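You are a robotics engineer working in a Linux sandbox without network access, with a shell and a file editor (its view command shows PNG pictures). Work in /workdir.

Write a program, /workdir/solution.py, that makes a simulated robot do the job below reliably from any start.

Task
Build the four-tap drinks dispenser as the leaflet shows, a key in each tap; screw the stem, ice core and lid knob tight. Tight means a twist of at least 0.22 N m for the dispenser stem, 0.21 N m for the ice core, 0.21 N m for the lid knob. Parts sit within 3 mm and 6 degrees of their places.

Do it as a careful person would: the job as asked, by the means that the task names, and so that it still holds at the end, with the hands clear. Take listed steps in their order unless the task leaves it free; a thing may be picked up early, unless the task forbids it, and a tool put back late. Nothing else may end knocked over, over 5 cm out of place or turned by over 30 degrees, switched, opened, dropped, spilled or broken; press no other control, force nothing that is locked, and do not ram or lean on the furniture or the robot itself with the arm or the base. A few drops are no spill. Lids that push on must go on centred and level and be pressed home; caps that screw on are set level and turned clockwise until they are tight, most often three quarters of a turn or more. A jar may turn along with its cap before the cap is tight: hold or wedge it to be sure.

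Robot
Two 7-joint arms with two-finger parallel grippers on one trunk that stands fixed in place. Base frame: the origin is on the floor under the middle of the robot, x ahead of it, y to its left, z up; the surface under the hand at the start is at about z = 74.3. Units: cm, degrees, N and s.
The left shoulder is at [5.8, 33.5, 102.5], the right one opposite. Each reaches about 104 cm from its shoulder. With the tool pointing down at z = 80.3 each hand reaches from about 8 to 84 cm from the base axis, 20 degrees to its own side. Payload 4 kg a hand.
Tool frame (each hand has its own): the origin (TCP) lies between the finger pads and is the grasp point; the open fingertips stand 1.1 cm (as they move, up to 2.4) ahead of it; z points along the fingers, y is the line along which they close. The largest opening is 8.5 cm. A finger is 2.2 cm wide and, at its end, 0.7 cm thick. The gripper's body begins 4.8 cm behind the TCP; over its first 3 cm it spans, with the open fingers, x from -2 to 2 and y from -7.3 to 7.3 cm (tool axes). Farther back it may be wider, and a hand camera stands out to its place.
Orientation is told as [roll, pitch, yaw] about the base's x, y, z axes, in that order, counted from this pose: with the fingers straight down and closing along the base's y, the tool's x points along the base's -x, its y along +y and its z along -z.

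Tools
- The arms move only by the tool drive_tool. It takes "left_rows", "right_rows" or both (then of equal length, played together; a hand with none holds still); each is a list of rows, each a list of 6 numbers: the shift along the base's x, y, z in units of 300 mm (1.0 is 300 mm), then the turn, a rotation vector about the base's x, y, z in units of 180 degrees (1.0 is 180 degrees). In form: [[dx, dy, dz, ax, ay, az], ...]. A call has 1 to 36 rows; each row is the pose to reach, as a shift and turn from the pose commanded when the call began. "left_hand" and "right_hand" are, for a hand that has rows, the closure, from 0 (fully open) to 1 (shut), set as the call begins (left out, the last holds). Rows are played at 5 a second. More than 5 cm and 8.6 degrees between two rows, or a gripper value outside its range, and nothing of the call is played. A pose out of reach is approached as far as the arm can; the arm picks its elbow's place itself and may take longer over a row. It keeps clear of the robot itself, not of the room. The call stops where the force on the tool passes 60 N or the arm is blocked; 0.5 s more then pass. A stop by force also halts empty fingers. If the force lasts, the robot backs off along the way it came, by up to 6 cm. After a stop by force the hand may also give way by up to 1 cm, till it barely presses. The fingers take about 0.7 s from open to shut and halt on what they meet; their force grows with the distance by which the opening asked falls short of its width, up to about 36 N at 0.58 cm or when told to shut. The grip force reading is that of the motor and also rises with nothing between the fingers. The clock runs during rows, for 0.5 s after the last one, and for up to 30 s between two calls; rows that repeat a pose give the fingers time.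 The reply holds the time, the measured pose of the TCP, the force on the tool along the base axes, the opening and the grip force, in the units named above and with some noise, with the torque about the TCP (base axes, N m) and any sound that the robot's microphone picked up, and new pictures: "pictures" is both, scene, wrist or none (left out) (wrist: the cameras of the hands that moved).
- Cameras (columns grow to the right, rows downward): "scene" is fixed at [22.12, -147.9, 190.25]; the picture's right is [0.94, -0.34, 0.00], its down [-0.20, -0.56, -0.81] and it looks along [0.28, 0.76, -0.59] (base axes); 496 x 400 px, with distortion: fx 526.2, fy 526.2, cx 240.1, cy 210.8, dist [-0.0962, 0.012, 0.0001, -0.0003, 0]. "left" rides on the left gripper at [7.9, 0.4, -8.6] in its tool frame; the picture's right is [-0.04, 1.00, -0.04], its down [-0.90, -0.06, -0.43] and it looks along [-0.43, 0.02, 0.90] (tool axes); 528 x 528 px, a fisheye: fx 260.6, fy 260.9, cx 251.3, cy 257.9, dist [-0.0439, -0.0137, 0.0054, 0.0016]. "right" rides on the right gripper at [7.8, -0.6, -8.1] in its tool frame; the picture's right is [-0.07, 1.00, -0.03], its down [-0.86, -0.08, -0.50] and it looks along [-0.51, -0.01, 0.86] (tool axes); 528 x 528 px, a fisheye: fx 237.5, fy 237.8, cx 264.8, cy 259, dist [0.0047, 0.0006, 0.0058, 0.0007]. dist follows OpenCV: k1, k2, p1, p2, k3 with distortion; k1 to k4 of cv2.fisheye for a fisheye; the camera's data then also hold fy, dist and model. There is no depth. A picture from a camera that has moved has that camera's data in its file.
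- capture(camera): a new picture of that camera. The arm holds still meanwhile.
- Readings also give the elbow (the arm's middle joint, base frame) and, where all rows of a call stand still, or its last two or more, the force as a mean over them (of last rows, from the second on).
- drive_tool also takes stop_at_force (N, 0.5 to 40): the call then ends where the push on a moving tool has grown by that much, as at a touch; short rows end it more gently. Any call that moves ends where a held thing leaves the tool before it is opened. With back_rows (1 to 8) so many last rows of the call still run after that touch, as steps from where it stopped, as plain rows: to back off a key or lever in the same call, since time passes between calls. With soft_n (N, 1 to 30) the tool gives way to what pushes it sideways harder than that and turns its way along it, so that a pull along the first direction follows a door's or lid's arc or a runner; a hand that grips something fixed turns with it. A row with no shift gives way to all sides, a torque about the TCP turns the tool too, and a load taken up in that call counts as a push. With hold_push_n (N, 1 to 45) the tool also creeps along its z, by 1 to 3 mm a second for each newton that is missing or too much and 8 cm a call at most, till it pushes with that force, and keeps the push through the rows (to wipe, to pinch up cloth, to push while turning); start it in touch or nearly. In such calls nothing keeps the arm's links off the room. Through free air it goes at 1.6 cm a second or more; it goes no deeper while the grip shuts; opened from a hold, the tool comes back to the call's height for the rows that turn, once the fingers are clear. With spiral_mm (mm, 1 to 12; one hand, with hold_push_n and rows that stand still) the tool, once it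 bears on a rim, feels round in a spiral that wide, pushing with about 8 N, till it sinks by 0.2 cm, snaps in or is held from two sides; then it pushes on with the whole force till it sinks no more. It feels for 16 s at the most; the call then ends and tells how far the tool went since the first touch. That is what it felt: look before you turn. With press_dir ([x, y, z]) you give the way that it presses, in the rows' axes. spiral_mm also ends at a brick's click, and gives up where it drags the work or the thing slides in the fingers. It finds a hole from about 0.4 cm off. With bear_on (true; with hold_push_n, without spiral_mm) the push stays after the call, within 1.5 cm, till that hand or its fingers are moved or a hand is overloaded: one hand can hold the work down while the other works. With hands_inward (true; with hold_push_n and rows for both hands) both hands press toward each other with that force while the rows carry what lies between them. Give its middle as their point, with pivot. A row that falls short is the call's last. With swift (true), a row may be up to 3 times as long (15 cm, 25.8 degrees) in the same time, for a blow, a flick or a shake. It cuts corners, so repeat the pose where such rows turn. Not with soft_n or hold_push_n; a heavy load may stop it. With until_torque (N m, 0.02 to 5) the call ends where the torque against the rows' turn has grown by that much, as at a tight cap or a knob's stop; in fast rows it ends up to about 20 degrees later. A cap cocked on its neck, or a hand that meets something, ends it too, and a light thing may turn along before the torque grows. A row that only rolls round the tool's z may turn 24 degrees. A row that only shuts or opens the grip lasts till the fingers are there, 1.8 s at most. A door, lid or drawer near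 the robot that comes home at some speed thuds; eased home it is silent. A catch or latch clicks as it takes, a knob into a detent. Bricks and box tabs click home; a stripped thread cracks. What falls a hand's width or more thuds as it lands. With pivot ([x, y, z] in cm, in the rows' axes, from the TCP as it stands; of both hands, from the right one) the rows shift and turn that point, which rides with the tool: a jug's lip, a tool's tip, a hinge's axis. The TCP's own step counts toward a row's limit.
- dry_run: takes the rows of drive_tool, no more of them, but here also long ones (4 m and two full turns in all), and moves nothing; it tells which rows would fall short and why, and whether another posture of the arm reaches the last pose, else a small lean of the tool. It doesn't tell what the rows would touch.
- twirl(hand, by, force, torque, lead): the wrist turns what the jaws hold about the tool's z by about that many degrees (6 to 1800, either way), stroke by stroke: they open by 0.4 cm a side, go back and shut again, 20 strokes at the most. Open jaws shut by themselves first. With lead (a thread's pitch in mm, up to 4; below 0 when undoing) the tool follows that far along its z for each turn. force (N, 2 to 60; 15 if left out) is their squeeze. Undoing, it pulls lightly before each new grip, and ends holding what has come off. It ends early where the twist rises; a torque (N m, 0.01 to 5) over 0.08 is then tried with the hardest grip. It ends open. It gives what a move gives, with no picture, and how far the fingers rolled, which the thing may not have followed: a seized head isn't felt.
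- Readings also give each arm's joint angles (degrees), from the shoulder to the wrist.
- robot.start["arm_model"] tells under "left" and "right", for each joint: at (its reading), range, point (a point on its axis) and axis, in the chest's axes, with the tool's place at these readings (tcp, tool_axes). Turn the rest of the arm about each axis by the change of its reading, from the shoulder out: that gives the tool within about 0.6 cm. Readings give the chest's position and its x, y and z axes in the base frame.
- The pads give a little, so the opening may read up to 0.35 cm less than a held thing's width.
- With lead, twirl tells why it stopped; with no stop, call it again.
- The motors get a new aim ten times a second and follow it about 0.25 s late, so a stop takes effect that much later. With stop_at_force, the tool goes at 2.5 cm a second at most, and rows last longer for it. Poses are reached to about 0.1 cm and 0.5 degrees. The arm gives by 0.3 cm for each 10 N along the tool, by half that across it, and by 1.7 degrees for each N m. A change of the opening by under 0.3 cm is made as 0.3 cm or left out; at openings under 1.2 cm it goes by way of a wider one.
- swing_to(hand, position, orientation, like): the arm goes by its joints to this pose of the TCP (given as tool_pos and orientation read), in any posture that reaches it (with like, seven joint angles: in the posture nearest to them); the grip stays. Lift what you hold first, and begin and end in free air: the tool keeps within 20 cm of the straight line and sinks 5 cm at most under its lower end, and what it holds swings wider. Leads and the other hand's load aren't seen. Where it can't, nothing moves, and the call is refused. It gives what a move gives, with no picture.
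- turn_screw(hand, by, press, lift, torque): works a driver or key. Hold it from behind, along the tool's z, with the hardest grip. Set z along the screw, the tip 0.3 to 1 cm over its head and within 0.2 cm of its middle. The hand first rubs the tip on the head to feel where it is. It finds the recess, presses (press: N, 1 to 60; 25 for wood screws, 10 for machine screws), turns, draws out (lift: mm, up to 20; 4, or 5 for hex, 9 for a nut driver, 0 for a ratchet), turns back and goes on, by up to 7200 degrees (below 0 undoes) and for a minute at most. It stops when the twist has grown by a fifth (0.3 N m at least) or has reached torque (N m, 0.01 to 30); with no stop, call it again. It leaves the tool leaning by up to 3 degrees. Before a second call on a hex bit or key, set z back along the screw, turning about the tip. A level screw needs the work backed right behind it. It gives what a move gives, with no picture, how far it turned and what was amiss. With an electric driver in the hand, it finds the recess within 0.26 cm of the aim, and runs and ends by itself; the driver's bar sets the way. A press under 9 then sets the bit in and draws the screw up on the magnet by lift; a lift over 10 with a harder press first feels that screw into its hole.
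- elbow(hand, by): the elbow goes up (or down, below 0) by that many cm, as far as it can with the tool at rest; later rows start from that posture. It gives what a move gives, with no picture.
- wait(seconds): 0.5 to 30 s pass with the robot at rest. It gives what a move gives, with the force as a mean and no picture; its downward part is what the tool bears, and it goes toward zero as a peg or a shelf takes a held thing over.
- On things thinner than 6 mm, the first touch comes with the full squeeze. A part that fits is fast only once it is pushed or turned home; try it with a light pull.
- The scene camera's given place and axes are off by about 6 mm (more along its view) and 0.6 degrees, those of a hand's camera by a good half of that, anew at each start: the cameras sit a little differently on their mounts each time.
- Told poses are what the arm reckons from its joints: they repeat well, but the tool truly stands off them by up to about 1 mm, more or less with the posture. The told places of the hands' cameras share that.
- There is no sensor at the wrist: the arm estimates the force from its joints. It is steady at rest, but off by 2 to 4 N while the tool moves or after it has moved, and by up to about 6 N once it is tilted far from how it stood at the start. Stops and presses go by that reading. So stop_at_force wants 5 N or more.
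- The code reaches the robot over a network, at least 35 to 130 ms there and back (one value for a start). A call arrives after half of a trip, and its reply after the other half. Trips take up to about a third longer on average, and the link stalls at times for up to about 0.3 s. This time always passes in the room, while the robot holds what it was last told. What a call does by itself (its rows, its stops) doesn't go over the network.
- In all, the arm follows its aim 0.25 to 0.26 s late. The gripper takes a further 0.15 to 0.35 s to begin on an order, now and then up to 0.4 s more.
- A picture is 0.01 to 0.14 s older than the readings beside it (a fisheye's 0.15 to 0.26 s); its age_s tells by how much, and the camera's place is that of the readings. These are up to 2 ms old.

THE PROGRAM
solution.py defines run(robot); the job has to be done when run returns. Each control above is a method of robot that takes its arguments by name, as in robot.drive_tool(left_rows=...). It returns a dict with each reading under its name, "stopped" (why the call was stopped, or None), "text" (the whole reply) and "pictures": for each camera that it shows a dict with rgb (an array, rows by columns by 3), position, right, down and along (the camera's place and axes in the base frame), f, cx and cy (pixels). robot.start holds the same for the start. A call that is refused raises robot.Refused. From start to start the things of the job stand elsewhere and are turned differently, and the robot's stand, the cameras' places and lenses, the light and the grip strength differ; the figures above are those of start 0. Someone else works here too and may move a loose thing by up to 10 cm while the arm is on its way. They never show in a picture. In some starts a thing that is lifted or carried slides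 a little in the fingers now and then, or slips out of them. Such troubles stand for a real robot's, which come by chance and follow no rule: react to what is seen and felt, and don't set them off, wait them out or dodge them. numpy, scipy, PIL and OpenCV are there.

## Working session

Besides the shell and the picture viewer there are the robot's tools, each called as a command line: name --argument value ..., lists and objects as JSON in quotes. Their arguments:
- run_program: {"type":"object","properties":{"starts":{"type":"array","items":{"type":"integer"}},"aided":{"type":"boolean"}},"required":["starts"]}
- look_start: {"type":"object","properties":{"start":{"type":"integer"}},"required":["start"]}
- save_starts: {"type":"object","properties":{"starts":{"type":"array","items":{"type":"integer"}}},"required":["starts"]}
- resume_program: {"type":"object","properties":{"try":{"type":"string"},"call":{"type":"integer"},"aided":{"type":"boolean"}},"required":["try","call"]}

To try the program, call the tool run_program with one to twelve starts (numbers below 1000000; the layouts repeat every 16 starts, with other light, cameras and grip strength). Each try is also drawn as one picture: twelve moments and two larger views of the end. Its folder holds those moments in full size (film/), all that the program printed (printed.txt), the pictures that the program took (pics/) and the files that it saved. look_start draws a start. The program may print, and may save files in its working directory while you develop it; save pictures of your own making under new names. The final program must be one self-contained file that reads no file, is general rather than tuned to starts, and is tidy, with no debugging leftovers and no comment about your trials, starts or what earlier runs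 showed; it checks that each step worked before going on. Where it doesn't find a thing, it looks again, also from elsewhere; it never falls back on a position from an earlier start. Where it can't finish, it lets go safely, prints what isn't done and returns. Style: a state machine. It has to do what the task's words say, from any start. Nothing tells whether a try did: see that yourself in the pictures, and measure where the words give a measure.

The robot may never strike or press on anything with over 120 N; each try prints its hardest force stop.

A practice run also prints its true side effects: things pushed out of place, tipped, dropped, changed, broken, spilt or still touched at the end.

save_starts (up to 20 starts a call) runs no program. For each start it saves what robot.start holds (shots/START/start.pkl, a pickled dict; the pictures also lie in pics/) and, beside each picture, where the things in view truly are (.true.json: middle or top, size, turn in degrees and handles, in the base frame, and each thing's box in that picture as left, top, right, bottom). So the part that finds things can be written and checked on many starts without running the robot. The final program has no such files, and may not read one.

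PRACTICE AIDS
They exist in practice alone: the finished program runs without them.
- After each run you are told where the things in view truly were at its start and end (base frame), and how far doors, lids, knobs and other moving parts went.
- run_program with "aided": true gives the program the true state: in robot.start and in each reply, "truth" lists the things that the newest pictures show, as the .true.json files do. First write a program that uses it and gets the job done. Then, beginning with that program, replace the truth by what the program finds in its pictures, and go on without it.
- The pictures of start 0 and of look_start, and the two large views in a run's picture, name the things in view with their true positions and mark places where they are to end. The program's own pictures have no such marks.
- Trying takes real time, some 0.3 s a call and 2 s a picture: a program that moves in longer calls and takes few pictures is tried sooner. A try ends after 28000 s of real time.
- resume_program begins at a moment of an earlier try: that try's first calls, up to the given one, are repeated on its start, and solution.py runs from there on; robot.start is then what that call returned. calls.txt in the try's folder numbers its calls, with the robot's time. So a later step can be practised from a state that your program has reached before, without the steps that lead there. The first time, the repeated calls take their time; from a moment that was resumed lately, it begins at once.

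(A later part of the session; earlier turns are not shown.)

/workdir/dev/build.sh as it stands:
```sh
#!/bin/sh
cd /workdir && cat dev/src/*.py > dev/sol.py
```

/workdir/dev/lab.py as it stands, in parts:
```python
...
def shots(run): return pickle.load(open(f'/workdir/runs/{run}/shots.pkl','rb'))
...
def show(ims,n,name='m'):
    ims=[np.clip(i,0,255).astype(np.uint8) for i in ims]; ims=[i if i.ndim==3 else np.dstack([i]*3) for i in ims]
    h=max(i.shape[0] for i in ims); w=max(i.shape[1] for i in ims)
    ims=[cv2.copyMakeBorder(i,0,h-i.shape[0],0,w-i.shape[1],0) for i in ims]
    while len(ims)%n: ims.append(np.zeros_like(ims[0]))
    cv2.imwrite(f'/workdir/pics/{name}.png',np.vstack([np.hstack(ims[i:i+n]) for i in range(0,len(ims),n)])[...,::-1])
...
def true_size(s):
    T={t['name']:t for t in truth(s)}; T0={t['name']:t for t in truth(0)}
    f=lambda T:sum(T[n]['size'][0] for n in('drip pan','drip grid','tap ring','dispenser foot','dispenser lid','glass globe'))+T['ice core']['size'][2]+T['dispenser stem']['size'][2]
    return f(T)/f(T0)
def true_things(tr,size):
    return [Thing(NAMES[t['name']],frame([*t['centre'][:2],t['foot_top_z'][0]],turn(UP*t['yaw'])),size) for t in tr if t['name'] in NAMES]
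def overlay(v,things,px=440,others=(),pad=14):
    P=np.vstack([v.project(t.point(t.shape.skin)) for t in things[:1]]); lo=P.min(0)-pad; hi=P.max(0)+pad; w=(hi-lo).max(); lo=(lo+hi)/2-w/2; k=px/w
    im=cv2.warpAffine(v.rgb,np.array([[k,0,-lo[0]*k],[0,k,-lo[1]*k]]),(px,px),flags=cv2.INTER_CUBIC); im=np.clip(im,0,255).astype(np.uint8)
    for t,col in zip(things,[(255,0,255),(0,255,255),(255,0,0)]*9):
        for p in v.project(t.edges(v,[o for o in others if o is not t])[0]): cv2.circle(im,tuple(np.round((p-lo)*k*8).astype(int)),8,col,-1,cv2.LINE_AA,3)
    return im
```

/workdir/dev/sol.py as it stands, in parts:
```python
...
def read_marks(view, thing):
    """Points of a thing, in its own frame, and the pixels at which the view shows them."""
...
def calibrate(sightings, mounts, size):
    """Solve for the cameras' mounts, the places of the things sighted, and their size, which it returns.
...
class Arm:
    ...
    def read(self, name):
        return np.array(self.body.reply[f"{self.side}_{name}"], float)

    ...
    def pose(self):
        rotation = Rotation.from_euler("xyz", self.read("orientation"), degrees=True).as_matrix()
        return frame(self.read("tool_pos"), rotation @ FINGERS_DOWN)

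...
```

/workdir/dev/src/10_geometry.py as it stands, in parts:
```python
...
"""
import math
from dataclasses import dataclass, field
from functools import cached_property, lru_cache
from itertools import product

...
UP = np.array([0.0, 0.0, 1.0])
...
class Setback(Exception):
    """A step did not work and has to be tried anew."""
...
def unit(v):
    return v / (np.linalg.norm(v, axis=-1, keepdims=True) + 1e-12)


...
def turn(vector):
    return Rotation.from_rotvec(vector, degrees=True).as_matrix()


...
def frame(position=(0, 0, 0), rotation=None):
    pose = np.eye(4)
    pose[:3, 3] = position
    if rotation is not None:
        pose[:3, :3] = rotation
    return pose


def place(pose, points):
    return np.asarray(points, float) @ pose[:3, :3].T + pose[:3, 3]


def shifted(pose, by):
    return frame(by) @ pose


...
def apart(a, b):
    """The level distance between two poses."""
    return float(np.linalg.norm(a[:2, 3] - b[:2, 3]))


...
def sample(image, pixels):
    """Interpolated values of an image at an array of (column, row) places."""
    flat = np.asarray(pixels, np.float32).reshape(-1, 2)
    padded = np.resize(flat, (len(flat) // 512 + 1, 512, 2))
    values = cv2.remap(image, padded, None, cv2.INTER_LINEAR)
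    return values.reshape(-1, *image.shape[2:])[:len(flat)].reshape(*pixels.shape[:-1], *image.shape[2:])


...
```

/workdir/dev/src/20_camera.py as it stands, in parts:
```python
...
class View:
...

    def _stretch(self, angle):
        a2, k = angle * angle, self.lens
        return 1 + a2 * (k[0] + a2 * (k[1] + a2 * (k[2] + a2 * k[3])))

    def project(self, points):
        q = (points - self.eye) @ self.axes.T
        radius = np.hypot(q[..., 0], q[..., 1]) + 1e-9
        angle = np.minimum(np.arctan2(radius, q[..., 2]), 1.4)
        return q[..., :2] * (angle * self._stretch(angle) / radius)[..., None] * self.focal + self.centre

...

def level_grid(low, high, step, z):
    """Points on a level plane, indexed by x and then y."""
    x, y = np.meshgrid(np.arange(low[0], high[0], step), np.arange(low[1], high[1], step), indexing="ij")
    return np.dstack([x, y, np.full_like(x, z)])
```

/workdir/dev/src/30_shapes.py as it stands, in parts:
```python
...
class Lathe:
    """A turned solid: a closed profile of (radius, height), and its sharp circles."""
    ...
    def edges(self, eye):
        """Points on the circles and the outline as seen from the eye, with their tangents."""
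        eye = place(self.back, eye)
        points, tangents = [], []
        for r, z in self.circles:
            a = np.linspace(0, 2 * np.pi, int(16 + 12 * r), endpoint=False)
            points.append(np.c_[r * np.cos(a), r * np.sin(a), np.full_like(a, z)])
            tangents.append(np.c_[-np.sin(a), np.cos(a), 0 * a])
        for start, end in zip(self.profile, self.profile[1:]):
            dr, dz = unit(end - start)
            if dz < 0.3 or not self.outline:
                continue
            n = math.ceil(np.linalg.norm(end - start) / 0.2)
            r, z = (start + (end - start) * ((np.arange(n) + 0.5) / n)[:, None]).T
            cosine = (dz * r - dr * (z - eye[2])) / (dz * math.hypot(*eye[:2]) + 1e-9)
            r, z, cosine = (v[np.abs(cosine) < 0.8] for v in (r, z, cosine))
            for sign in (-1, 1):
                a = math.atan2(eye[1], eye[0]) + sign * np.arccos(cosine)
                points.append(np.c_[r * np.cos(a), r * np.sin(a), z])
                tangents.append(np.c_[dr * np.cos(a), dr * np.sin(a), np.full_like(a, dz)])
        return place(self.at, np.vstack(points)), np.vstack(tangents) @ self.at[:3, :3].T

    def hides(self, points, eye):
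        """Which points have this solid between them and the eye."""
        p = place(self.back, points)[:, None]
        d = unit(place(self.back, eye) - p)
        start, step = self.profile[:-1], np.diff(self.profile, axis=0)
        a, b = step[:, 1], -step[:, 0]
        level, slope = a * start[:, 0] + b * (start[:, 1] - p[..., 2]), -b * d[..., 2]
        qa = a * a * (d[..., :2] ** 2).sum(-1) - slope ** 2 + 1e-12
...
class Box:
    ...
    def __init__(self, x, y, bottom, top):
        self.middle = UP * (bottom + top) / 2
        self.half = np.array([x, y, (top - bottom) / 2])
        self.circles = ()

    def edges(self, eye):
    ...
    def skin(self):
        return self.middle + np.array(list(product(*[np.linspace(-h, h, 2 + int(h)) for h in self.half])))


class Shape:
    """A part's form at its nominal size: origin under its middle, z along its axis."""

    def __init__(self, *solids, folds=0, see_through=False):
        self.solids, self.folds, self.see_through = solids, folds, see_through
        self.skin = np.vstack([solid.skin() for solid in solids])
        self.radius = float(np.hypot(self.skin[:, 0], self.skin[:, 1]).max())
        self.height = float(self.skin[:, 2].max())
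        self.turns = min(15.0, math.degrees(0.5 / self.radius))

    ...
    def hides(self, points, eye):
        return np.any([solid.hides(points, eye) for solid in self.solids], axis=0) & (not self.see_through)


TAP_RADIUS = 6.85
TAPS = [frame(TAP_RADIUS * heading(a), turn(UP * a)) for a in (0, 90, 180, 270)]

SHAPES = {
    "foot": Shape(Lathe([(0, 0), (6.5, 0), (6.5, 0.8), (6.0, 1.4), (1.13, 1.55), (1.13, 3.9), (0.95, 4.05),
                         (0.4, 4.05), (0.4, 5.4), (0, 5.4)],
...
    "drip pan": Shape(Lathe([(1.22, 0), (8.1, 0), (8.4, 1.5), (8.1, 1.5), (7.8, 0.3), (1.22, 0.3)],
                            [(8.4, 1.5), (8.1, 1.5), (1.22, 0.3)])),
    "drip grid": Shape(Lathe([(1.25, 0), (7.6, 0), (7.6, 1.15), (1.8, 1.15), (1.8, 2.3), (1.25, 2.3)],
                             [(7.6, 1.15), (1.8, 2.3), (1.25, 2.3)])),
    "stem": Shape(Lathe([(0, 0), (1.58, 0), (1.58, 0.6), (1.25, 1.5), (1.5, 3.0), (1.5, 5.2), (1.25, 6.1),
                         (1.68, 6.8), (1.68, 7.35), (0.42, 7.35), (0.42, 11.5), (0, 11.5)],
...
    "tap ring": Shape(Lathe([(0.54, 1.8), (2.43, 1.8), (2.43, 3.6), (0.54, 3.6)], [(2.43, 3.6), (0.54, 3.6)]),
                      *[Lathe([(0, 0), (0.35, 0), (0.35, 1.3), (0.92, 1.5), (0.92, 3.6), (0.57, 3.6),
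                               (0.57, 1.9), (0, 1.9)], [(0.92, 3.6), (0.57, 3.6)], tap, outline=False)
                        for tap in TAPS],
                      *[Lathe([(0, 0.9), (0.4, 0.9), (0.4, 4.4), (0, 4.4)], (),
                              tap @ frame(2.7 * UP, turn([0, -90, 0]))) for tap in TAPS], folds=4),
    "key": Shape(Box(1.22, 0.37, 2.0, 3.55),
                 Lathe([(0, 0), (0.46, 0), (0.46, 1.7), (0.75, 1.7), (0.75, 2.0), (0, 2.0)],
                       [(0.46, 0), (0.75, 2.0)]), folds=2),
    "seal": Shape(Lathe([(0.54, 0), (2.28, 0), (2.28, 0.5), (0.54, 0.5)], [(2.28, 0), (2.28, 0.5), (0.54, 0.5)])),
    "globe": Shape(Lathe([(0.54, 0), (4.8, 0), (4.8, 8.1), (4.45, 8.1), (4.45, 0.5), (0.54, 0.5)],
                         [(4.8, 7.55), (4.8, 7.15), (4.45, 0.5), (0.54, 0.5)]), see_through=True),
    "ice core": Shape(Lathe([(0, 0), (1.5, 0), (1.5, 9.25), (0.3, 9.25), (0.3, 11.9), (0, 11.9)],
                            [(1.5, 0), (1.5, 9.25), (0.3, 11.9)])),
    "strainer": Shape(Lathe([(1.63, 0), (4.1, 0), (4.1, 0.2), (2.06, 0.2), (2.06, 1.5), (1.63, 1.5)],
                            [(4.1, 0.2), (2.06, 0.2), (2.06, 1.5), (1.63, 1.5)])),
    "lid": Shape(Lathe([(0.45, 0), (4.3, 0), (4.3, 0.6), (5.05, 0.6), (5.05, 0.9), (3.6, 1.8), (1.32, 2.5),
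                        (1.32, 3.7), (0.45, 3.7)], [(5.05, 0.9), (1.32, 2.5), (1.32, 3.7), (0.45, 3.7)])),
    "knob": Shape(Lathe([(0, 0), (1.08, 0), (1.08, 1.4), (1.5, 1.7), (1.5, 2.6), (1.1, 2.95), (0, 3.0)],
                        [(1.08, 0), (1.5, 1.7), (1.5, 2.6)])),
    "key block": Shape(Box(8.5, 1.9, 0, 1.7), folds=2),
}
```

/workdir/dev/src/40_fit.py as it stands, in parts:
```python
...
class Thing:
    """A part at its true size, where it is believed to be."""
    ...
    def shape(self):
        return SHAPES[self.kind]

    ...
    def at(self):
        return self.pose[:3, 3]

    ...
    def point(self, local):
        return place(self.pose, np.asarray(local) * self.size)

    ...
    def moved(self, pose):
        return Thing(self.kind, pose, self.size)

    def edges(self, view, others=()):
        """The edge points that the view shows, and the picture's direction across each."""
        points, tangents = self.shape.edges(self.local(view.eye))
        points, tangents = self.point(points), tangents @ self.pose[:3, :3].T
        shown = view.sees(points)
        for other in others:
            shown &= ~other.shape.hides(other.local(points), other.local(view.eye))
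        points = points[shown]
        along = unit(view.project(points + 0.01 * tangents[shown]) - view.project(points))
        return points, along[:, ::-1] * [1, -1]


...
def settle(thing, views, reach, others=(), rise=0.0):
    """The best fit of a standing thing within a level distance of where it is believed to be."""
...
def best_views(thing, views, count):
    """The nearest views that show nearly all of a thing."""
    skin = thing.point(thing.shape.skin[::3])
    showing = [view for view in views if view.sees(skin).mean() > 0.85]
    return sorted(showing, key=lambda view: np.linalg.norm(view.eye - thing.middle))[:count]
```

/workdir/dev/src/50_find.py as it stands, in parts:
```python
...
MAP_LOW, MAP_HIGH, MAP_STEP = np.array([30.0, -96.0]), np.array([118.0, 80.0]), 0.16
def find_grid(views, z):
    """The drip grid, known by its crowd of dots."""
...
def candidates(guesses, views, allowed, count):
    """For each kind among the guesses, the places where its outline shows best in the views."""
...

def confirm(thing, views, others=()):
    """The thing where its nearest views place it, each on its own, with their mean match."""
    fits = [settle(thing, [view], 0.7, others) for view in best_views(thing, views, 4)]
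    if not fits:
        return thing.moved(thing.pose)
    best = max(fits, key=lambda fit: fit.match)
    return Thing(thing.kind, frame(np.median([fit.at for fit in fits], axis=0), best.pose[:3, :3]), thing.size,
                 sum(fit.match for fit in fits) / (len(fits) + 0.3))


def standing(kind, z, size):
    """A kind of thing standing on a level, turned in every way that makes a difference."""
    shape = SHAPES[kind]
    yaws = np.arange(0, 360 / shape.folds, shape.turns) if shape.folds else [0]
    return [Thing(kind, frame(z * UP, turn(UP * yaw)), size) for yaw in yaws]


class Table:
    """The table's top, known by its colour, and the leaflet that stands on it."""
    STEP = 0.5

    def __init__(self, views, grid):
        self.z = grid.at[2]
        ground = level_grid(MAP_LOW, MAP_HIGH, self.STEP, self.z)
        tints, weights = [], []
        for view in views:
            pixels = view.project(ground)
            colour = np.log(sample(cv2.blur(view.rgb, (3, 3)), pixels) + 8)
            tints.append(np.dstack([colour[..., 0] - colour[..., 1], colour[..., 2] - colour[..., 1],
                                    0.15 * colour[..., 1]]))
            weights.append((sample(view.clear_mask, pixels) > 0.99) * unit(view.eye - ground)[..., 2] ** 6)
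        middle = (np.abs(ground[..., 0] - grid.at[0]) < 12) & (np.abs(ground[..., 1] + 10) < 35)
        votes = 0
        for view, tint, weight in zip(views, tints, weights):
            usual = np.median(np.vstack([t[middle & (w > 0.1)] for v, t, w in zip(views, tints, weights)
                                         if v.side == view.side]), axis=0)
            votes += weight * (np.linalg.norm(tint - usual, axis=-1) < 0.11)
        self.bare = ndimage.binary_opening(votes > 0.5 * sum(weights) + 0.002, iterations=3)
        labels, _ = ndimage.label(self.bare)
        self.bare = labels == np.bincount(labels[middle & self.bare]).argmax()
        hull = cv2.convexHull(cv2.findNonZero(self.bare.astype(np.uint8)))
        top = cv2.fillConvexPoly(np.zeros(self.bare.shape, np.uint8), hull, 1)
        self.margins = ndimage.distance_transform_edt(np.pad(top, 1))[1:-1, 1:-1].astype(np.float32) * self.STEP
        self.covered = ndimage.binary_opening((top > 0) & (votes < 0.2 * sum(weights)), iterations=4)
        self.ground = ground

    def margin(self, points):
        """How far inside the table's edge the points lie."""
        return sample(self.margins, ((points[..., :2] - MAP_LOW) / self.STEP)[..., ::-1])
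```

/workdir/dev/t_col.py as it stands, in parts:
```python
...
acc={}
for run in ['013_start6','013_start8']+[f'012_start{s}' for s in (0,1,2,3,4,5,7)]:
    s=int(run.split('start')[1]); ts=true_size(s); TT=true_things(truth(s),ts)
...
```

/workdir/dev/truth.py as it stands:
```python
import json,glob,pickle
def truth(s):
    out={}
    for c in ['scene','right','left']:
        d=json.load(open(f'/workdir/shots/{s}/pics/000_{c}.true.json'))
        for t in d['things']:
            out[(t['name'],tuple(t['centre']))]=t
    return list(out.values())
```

```bash
cd /workdir/dev && python - <<'E'
def sub(p,*pairs):
    s=open(p).read()
    for a,b in pairs:
        assert a in s,(p,a); s=s.replace(a,b)
    open(p,'w').write(s)
sub('src/30_shapes.py',
('''        return place(self.at, np.vstack(points))


class Box''','''        return place(self.at, np.vstack(points))

    def discs(self):
        """Rows of middle, axis and radius for discs that together span the solid."""
        return [np.r_[place(self.at, z * UP), self.at[:3, 2], r] for start, end in zip(self.profile, self.profile[1:])
                for r, z in np.linspace(start, end, 1 + int(abs(end[1] - start[1])), endpoint=False)]


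class Box'''),
('''for h in self.half])))

''','''for h in self.half])))

    def discs(self):
        x, y, z = self.half
        return [np.r_[self.middle + [along, 0, height], UP, 1.1 * y]
                for along in np.linspace(0.6 * y - x, x - 0.6 * y, 2 + int(x)) for height in (-z, z)]

'''),
('''    def __init__(self, *solids, folds=0, see_through=False):
        self.solids, self.folds, self.see_through = solids, folds, see_through
''','''    def __init__(self, tint, *solids, folds=0):
        self.tint, self.solids, self.folds = tint, solids, folds
        self.discs = np.vstack([solid.discs() for solid in solids])
'''),
("& (not self.see_through)","& (self.tint != GLASS)"),
(", see_through=True",""),
("        self.circles = ()\n",""),
('''TAP_RADIUS = 6.85''','''# Colours as the logarithms of red over green, of green over blue, and of green.
BRASS, STEEL, BLACK = (0.14, 0.65, 4.9), (0.0, 0.15, 4.8), (0.03, 0.1, 4.15)
RUBBER, GLASS, WOOD = (0.85, 0.2, 4.4), (-0.12, 0.18, 4.8), (0.17, 0.4, 4.95)

TAP_RADIUS = 6.85'''))
s=open('src/30_shapes.py').read(); i=s.index('SHAPES = {')
s=s[:i]+'''SHAPES = {
    "foot": Shape(BRASS, Lathe(
        [(0, 0), (6.5, 0), (6.5, 0.8), (6.0, 1.4), (1.13, 1.55), (1.13, 3.9), (0.95, 4.05), (0.4, 4.05), (0.4, 5.4),
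         (0, 5.4)], [(6.5, 0), (6.5, 0.8), (1.13, 1.55), (0.95, 4.05), (0.4, 5.4)])),
    "drip pan": Shape(STEEL, Lathe(
        [(1.22, 0), (8.1, 0), (8.4, 1.5), (8.1, 1.5), (7.8, 0.3), (1.22, 0.3)], [(8.4, 1.5), (8.1, 1.5), (1.22, 0.3)])),
    "drip grid": Shape(BLACK, Lathe(
        [(1.25, 0), (7.6, 0), (7.6, 1.15), (1.8, 1.15), (1.8, 2.3), (1.25, 2.3)],
        [(7.6, 1.15), (1.8, 2.3), (1.25, 2.3)])),
    "stem": Shape(BRASS, Lathe(
        [(0, 0), (1.58, 0), (1.58, 0.6), (1.25, 1.5), (1.5, 3.0), (1.5, 5.2), (1.25, 6.1), (1.68, 6.8), (1.68, 7.35),
         (0.42, 7.35), (0.42, 11.5), (0, 11.5)], [(1.58, 0), (1.68, 7.35), (0.42, 11.5)])),
    "tap ring": Shape(
        STEEL, Lathe([(0.54, 1.8), (2.43, 1.8), (2.43, 3.6), (0.54, 3.6)], [(2.43, 3.6), (0.54, 3.6)]),
        *[Lathe([(0, 0), (0.35, 0), (0.35, 1.3), (0.92, 1.5), (0.92, 3.6), (0.57, 3.6), (0.57, 1.9), (0, 1.9)],
                [(0.92, 3.6), (0.57, 3.6)], tap, outline=False) for tap in TAPS],
        *[Lathe([(0, 0.9), (0.35, 0.9), (0.35, 4.4), (0, 4.4)], (), tap @ frame(2.7 * UP, turn([0, -90, 0])))
          for tap in TAPS], folds=4),
    "tap": Shape(STEEL, Lathe([(0.57, 1.9), (0.92, 1.9), (0.92, 3.6), (0.57, 3.6)], [(0.92, 3.6), (0.57, 3.6)],
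                              outline=False)),
    "key": Shape(BLACK, Box(1.22, 0.37, 2.0, 3.55), Lathe(
        [(0, 0), (0.46, 0), (0.46, 1.7), (0.75, 1.7), (0.75, 2.0), (0, 2.0)], [(0.46, 0), (0.75, 2.0)]), folds=2),
    "seal": Shape(RUBBER, Lathe(
        [(0.54, 0), (2.28, 0), (2.28, 0.5), (0.54, 0.5)], [(2.28, 0), (2.28, 0.5), (0.54, 0.5)])),
    "globe": Shape(GLASS, Lathe(
        [(0.54, 0), (4.8, 0), (4.8, 8.1), (4.45, 8.1), (4.45, 0.5), (0.54, 0.5)],
        [(4.8, 7.55), (4.8, 7.15), (4.45, 0.5), (0.54, 0.5)])),
    "ice core": Shape(STEEL, Lathe(
        [(0, 0), (1.47, 0), (1.47, 9.25), (0.3, 9.25), (0.3, 11.9), (0, 11.9)], [(1.5, 0), (1.47, 9.25), (0.3, 11.9)])),
    "strainer": Shape(BRASS, Lathe(
        [(1.63, 0), (4.1, 0), (4.1, 0.2), (2.03, 0.2), (2.03, 1.5), (1.63, 1.5)],
        [(4.1, 0.2), (2.03, 0.2), (2.03, 1.5), (1.63, 1.5)])),
    "lid": Shape(BRASS, Lathe(
        [(0.45, 0), (4.3, 0), (4.3, 0.6), (5.05, 0.6), (5.05, 0.9), (3.6, 1.8), (1.32, 2.5), (1.32, 3.7), (0.45, 3.7)],
        [(5.05, 0.9), (1.32, 2.5), (1.32, 3.7), (0.45, 3.7)])),
    "knob": Shape(BLACK, Lathe(
        [(0, 0), (1.08, 0), (1.08, 1.4), (1.5, 1.7), (1.5, 2.6), (1.1, 2.95), (0, 3.0)],
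        [(1.08, 0), (1.5, 1.7), (1.5, 2.6)])),
    "key block": Shape(WOOD, Box(8.5, 1.9, 0, 1.7), folds=2),
    "seal rest": Shape(WOOD, Lathe([(0, 0), (4.0, 0), (4.0, 1.1), (0, 1.1)])),
}
KEY_SLOTS = [(x, 0, 0.4) for x in (-6.4, -2.13, 2.13, 6.4)]


'''
open('src/30_shapes.py','w').write(s)
sub('src/40_fit.py',
('''    def edges(self, view, others=()):''','''    def pillars(self):
        """Upright pillars (x, y, radius, top) that together enclose the thing."""
        discs = self.shape.discs
        middles, radii = self.point(discs[:, :3]), discs[:, 6] * self.size
        rise = np.linalg.norm(discs[:, 3:6] @ self.pose[:2, :3].T, axis=1)
        pillars = np.unique(np.c_[middles[:, :2], radii, middles[:, 2] + radii * rise].round(2), axis=0)
        step = pillars[:, None] - pillars
        encloses = (np.linalg.norm(step[..., :2], axis=-1) <= step[..., 2]) & (step[..., 3] >= 0)
        return pillars[encloses.sum(0) == 1]

    def edges(self, view, others=()):'''))
sub('src/20_camera.py',
('''    def _stretch''','''    def from_pose(self, tool):
        """The same camera at another tool pose, to tell what it would see from there."""
        view, change = copy(self), tool @ np.linalg.inv(self.tool)
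        view.tool, view.told_eye, view.told_axes = tool, place(change, self.told_eye), self.told_axes @ change[:3, :3].T
        return view

    def _stretch'''))
sub('src/10_geometry.py',("import math\n","import math\nfrom collections import Counter\nfrom copy import copy\n"),("from functools","from enum import Enum, auto\nfrom functools"))
s=open('src/50_find.py').read()
a=s.index('def confirm'); b=s.index('def standing')
s=s[:a]+'''def off_colour(thing, view):
    """From 0 to 2: how unlike the thing's colour the picture is where the thing should be."""
    inner = thing.middle + 0.7 * (thing.point(thing.shape.skin) - thing.middle)
    tint = np.median(tints(sample(view.smooth, view.project(inner))), axis=0)
    return min(2.0, float((((tint - thing.shape.tint) / [0.25, 0.35, 0.6]) ** 2).sum()))


def confirm(thing, views, others=()):
    """The thing where its nearest views place it, each on its own, rated by edges and colour."""
    views = best_views(thing, views, 4)
    if not views:
        return thing.moved(thing.pose)
    fits = [settle(thing, [view], 1.0, others) for view in views]
    best = max(fits, key=lambda fit: fit.match)
    found = thing.moved(frame(np.median([fit.at for fit in fits], axis=0), best.pose[:3, :3]))
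    found.match = (sum(fit.match for fit in fits) / (len(fits) + 0.2)
                   - 0.1 * np.median([off_colour(fit, view) for fit, view in zip(fits, views)]))
    return found


'''+s[b:s.index('class Table')]+'''class Table:
    """The table's top, known by its colour, and the leaflet that stands on it."""
    STEP, LEAFLET_AREA, LEAFLET_HEIGHT = 0.5, 100.0, 28.0

    def __init__(self, views, grid):
        self.z = grid.at[2]
        self.ground = level_grid(MAP_LOW, MAP_HIGH, self.STEP, self.z)
        middle = (np.abs(self.ground[..., 0] - grid.at[0]) < 12) & (np.abs(self.ground[..., 1]) < 35)
        votes, total = 0, 0.004
        for side in {view.side for view in views}:
            seen = [self._seen_in(view) for view in views if view.side == side]
            usual = np.median(np.vstack([tint[middle & (weight > 0.1)] for tint, weight in seen]), axis=0)
            for tint, weight in seen:
                votes += weight * (np.linalg.norm((tint - usual) * [1, 1, 0.15], axis=-1) < 0.11)
                total += weight
        self.bare = (votes / total).astype(np.float32)
        labels, _ = ndimage.label(ndimage.binary_opening(self.bare > 0.5, iterations=3))
        top = (labels == np.bincount(labels[middle & (labels > 0)]).argmax()).astype(np.uint8)
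        cv2.fillConvexPoly(top, cv2.convexHull(cv2.findNonZero(top)), 1)
        self.margins = ndimage.distance_transform_edt(np.pad(top, 1))[1:-1, 1:-1].astype(np.float32) * self.STEP

    def _seen_in(self, view):
        pixels = view.project(self.ground)
        return (tints(sample(cv2.blur(view.rgb, (3, 3)), pixels)),
                (sample(view.clear_mask, pixels) > 0.99) * unit(view.eye - self.ground)[..., 2] ** 6)

    def _read(self, image, points):
        return sample(image, ((points[..., :2] - MAP_LOW) / self.STEP)[..., ::-1])

    def margin(self, points):
        """How far inside the table's edge the points lie."""
        return self._read(self.margins, points)

    def covered(self, points):
        """Whether something was seen to stand on or next to the points."""
        return self._read(ndimage.minimum_filter(self.bare, 3), points) < 0.7

    def leaflet(self, things):
        """Pillars around whatever covers much of the table and is none of the things."""
        known = np.vstack([thing.pillars() for thing in things])
        covered = (self.bare < 0.3) & (self.margins > 0) & (room_at(self.ground, known) > 1.5)
        labels, _ = ndimage.label(ndimage.binary_opening(covered, iterations=4))
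        large = (labels > 0) & (np.bincount(labels.ravel())[labels] * self.STEP ** 2 > self.LEAFLET_AREA)
        points = self.ground[::6, ::6][ndimage.binary_erosion(large, iterations=3)[::6, ::6]]
        return points[:, [0, 1, 2, 2]] * [1, 1, 0, 1] + [0, 0, 2.5, self.LEAFLET_HEIGHT]


class Scene:
    """What stands where: loose parts, the parts built so far, and the things to leave alone."""
    LARGE = ("foot", "drip pan", "tap ring", "globe", "strainer", "lid", "key block")
    SMALL = ("stem", "ice core", "knob", "seal")

    def __init__(self, views, mounts):
        grid = find_grid(views, ROUGH_TABLE_HEIGHT)
        if grid is None:
            raise Setback("the drip grid was not found")
        grid = Thing(grid.kind, shifted(grid.pose, (ROUGH_TABLE_HEIGHT - grid.at[2]) * UP), 1.0)
        self.size, self.loose, self.built, self.fixtures = 1.0, [grid], [], []
        self._calibrate(views, mounts)
        self.table = Table(views, grid)
        self.discover([guess for kind in self.LARGE for guess in standing(kind, self.table.z, self.size)], views)
        for _ in range(2):
            self._calibrate(views, mounts)
        self.table.z = grid.at[2]
        self.discover([guess for kind in self.SMALL for guess in self.upright(kind)], views, self.table.covered)
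        self.leaflet = self.table.leaflet(self.things)

    def _calibrate(self, views, mounts):
        sightings = [(thing, view, *marks) for thing in self.loose for view in views
                     if thing.shape.tint != GLASS and (marks := read_marks(view, thing))]
        self.size = calibrate(sightings, mounts, self.size)
        for thing in self.things:
            thing.size = self.size
            thing.pose = shifted(thing.pose, (self.loose[0].at[2] - thing.at[2]) * UP)

    @property
    def things(self):
        return self.loose + self.built + self.fixtures

    def named(self, kind):
        return next((thing for thing in self.things if thing.kind == kind), None)

    def pillars(self, without=()):
        return np.vstack([self.leaflet] + [thing.pillars() for thing in self.things if thing not in without])

    def near(self, thing, without=()):
        """The things that may hide some of a thing."""
        return [other for other in self.things if other is not thing and other not in without
                and apart(thing.pose, other.pose) < thing.shape.radius + other.shape.radius + other.top[2] - thing.at[2]
                and other.top[2] > thing.at[2] + 0.2]

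    def upright(self, kind):
        """The ways in which a kind of part may stand by itself."""
        levels = [0, SHAPES["seal rest"].height] if kind == "seal" else [0]
        return [guess for z in levels for guess in standing(kind, self.table.z + z * self.size, self.size)]

    def discover(self, guesses, views, likely=lambda points: True):
        """Add the best find of each kind among the guesses, where nothing else stands."""
        known = np.vstack([thing.pillars() for thing in self.things])
        places = candidates(guesses, views, lambda p: (self.table.margin(p) > 0.5) & (room_at(p, known) > 0.8) & likely(p), 4)
        found = []
        for thing in sorted((confirm(guess, views) for guess in places),
                            key=lambda thing: -thing.match - 0.02 * thing.shape.radius):
            if thing.match > LEAST_MATCH and all(other.kind != thing.kind and room_at(thing.middle, other.pillars()) > 1
                                                 for other in found):
                found.append(thing)
                (self.fixtures if thing.shape.tint == WOOD else self.loose).append(thing)
        return found


'''
s=s.replace("0.16\n","0.16\nROUGH_TABLE_HEIGHT = 74.3\nLEAST_MATCH = 0.22\n",1)
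open('src/50_find.py','w').write(s)
sub('src/20_camera.py',('def level_grid','''def tints(colours):
    """The logarithms of red over green, of green over blue, and of green."""
    return np.log(colours + 8) @ np.array([[1, 0, 0], [-1, 1, 1], [0, -1, 0]])


def level_grid'''))
open('src/10_geometry.py','a').write('''# ---------------------------------------------------------------- clearances

def room_at(points, pillars):
    """The level distance from points to the nearest of the pillars (x, y, radius, top)."""
    room = np.full(points.shape[:-1], np.inf)
    for x, y, radius, _ in pillars:
        room = np.minimum(room, np.hypot(points[..., 0] - x, points[..., 1] - y) - radius)
    return room


def ball_gaps(poses, balls, pillars):
    """For each pose, ball and nearby pillar: how far beside it, and how far above it, the ball's middle is."""
    middles = (np.einsum("nij,bj->nbi", poses[:, :3, :3], balls[:, :3]) + poses[:, None, :3, 3]).astype(np.float32)
    beside = cKDTree(middles[:, ::3, :2].reshape(-1, 2)).query(pillars[:, :2])[0] - pillars[:, 2]
    x, y, radius, top = pillars[beside <= beside.min() + 18].T.astype(np.float32)
    return np.maximum(np.hypot(middles[..., :1] - x, middles[..., 1:2] - y) - radius, 0), middles[..., 2:] - top


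def clearance(poses, balls, pillars):
    """For each pose, the least distance between the balls that ride with it and the pillars."""
    beside, above = ball_gaps(poses, balls, pillars)
    return (np.hypot(beside, np.maximum(above, 0)).min(2) - balls[:, 3]).min(1)


def lift_needed(poses, balls, pillars, margin):
    """How far each pose has to rise for its balls to clear the pillars by the margin."""
    beside, above = ball_gaps(poses, balls, pillars)
    overlap = (balls[:, 3:] + margin) ** 2 - beside ** 2
    return np.where(overlap > 0, np.sqrt(np.abs(overlap)) - above, -np.inf).max((1, 2))


''')
E
cat > sub.py <<'E'
def sub(p,*pairs):
    p='/workdir/dev/src/'+p; s=open(p).read()
    for a,b in pairs:
        assert s.count(a)==1,(p,a,s.count(a)); s=s.replace(a,b)
    open(p,'w').write(s)
def cut(p,a,b,new):
    p='/workdir/dev/src/'+p; s=open(p).read(); i=s.index(a); j=s.index(b,i) if b else len(s)
    open(p,'w').write(s[:i]+new+s[j:])
E
./build.sh; cat > t_find.py <<'E'
from lab import *
import time
runs=sys.argv[1:] or ['013_start6','013_start8']+[f'012_start{s}' for s in (0,1,2,3,4,5,7)]
for run in runs:
    s=int(run.split('start')[1]); ts=true_size(s); TT=true_things(truth(s),ts)
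    m={'left':np.zeros(6),'right':np.zeros(6)}
    V=[view(x,m[x['side']]) for x in shots(run)]; t0=time.time()
    S=Scene(V,m)
    print(run,round(S.size/ts,3),round(S.table.z-TT[0].at[2],2),round(time.time()-t0,1),len(S.leaflet),len(S.things),m['left'],m['right'])
    print('  ',' '.join(f"{c.kind[-4:]} {c.match:.2f}/{min([apart(t.pose,c.pose) for t in TT if t.kind==c.kind]+[99]):.2f}" for c in S.things).replace('0.','.'))
E
python t_find.py
```

```text
013_start6 1.001 -0.07 10.2 109 12 [ 0.21  0.22 -0.18 -0.06 -0.4   0.53] [ 0.34  0.12  0.75 -0.19  0.17  0.44]
   grid .00/.12  pan .63/.18 foot .63/.13 lid .58/.16 ring .51/.24 iner .51/.12 lobe .37/.19 seal .69/.16 knob .62/.11 core .52/.20 stem .48/.13 lock .57/.17
013_start8 1.002 0.01 10.1 77 12 [ 0.47  0.09  0.07 -0.14 -0.09  0.06] [ 0.29  0.11 -0.12  0.05  0.02  0.39]
   grid .00/.08  pan .66/.06 lid .66/.08 foot .61/.10 ring .55/.07 iner .61/.10 lobe .51/.18 knob .68/.04 seal .65/.13 stem .46/.05 core .46/.15 lock .64/.07
012_start0 1.0 0.08 6.9 81 11 [ 0.04  0.07 -0.02  0.18  0.12 -0.2 ] [-0.08  0.24  0.01 -0.11  0.12 -0.2 ]
   grid .00/.35  pan .71/.39 lid .67/.35 foot .60/.31 iner .60/.31 ring .49/.34 lobe .47/.35 seal .72/.33 knob .64/.31 stem .54/.26 lock .63/.44
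012_start1 1.0 0.48 6.8 102 11 [-0.18 -0.2   0.04 -0.14 -0.12  0.47] [-0.17  0.17  0.16  0.3   0.2  -0.27]
   grid .00/.31  pan .72/.35 lid .67/.38 ring .61/.19 foot .61/.36 iner .59/.33 lobe .35/.38 seal .64/.20 knob .63/.40 stem .51/.26 lock .63/.28
012_start2 1.001 -0.0 6.9 87 12 [ 0.39 -0.25 -0.38  0.04 -0.03  0.06] [-0.38  0.03  0.28 -0.41  0.04 -0.27]
   grid .00/.42  pan .69/.46 ring .60/.31 foot .60/.45 lid .57/.41 iner .52/.38 lobe .51/.43 knob .65/.34 seal .60/.42 core .48/.35 stem .44/.31 lock .61/99.00
012_start3 1.002 0.14 6.5 60 12 [ 0.26 -0.21 -0.16 -0.12 -0.11  0.12] [-0.06  0.05 -0.01  0.02 -0.17  0.13]
   grid .00/.47  pan .75/.42 ring .61/.32 foot .61/.44 lid .64/.46 iner .57/.43 lobe .50/.64 knob .63/.39 seal .61/.41 stem .50/.37 core .43/.41 lock .64/.46
012_start4 1.001 -0.24 6.6 90 11 [ 0.02  0.23  0.24 -0.1  -0.17 -0.01] [ 0.04  0.07 -0.46 -0.05  0.37  0.29]
   grid .00/.32  pan .58/.37 foot .60/.41 ring .55/.38 lid .60/.38 iner .50/.32 lobe .32/.79 seal .63/.22 knob .64/.32 stem .44/.29 lock .57/99.00
012_start5 1.002 0.31 6.5 80 11 [ 0.34 -0.23 -0.13  0.02 -0.22  0.52] [ 0.16 -0.19  0.15 -0.12  0.12  0.41]
   grid .00/.38  pan .77/.33 foot .66/.31 ring .63/.37 lid .68/.29 iner .61/.27 lobe .39/.52 seal .71/.39 knob .68/.33 stem .55/.29 lock .62/.32
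012_start7 1.002 0.17 6.6 85 12 [ 0.38  0.11  0.2   0.11 -0.38  0.19] [ 0.11 -0.02 -0.19  0.2  -0.62  0.35]
   grid .00/.42  pan .65/.53 lid .63/.46 ring .56/.44 foot .58/.48 iner .49/.43 lobe .36/1.06 seal .70/.43 knob .64/.38 stem .51/.36 core .28/.36 lock .62/.62
```

```bash
cd /workdir/dev && cat > t_x.py <<'E'
from lab import *
ims=[]
for run in [f'012_start{s}' for s in (0,1,4,5)]:
    s=int(run.split('start')[1]); ts=true_size(s); TT=true_things(truth(s),ts)
    m={'left':np.zeros(6),'right':np.zeros(6)}
    V=[view(x,m[x['side']]) for x in shots(run)]
    S=Scene(V,m); t=[t for t in TT if t.kind=='ice core'][0]
    c=confirm(t,V); print(c.match,c.at-t.at,S.table.covered(t.at), S.table._read(S.table.bare,t.at))
    print([x.at-t.at for x in candidates(S.upright('ice core'),V,lambda p:np.linalg.norm(p-t.at[:2],axis=-1)<5,3)])
    for v in (best_views(t,V,4)*4)[:4]: ims.append(overlay(v,[settle(t,[v],1.0)],200))
show(ims,8)
E
python t_x.py
```

```text
Traceback (most recent call last):
  File "/workdir/dev/t_x.py", line 8, in <module>
    c=confirm(t,V); print(c.match,c.at-t.at,S.table.covered(t.at), S.table._read(S.table.bare,t.at))
                                            ~~~~~~~~~~~~~~~^^^^^^
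  File "/workdir/dev/sol.py", line 820, in covered
    return self._read(ndimage.minimum_filter(self.bare, 3), points) < 0.7
           ~~~~~~~~~~^^^^^^^^^^^^^^^^^^^^^^^^^^^^^^^^^^^^^^^^^^^^^^
  File "/workdir/dev/sol.py", line 812, in _read
    return sample(image, ((points[..., :2] - MAP_LOW) / self.STEP)[..., ::-1])
  File "/workdir/dev/sol.py", line 107, in sample
    return values.reshape(-1, *image.shape[2:])[:len(flat)].reshape(*pixels.shape[:-1], *image.shape[2:])
           ~~~~~~~~~~~~~~~~~~~~~~~~~~~~~~~~~~~~~~~~~~~~~~~~~~~~~~~~^^^^^^^^^^^^^^^^^^^^^^^^^^^^^^^^^^^^^^
TypeError: reshape() takes exactly 1 argument (0 given)
```

View /workdir/pics/m.png

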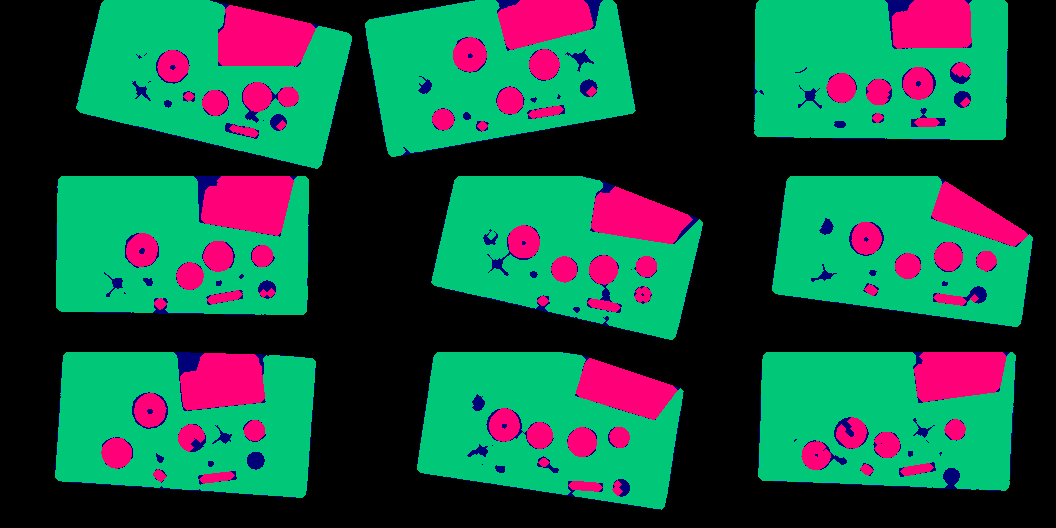

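```bash
cd /workdir/dev && python -c "
from sub import *
sub('10_geometry.py',('.reshape(*pixels.shape[:-1], *image.shape[2:])','.reshape(pixels.shape[:-1] + image.shape[2:])'))"; ./build.sh; python t_x.py
```

```text
0.6033342089292565 [0.35 0.01 0.  ] False 0.99691516
[array([0.16, 0.1 , 0.08]), array([-2.4 ,  4.26,  0.08]), array([-1.12, -4.38,  0.08])]
0.46502144297381787 [ 0.31 -0.15  0.  ] True 0.33268285
[array([-0.08,  0.02,  0.48]), array([-0.72,  3.22,  0.48]), array([-2.64, -4.14,  0.48])]
0.5233140270456779 [0.19 0.18 0.  ] False 0.9968902
[array([ 0.2 , -0.18, -0.24]), array([-2.36, -4.34, -0.24]), array([-2.04,  3.66, -0.24])]
0.5525127936557853 [ 0.32 -0.19  0.  ] False 0.9970883
[array([0.08, 0.02, 0.31]), array([-1.2 , -4.14,  0.31]), array([ 4.88, -0.94,  0.31])]
```

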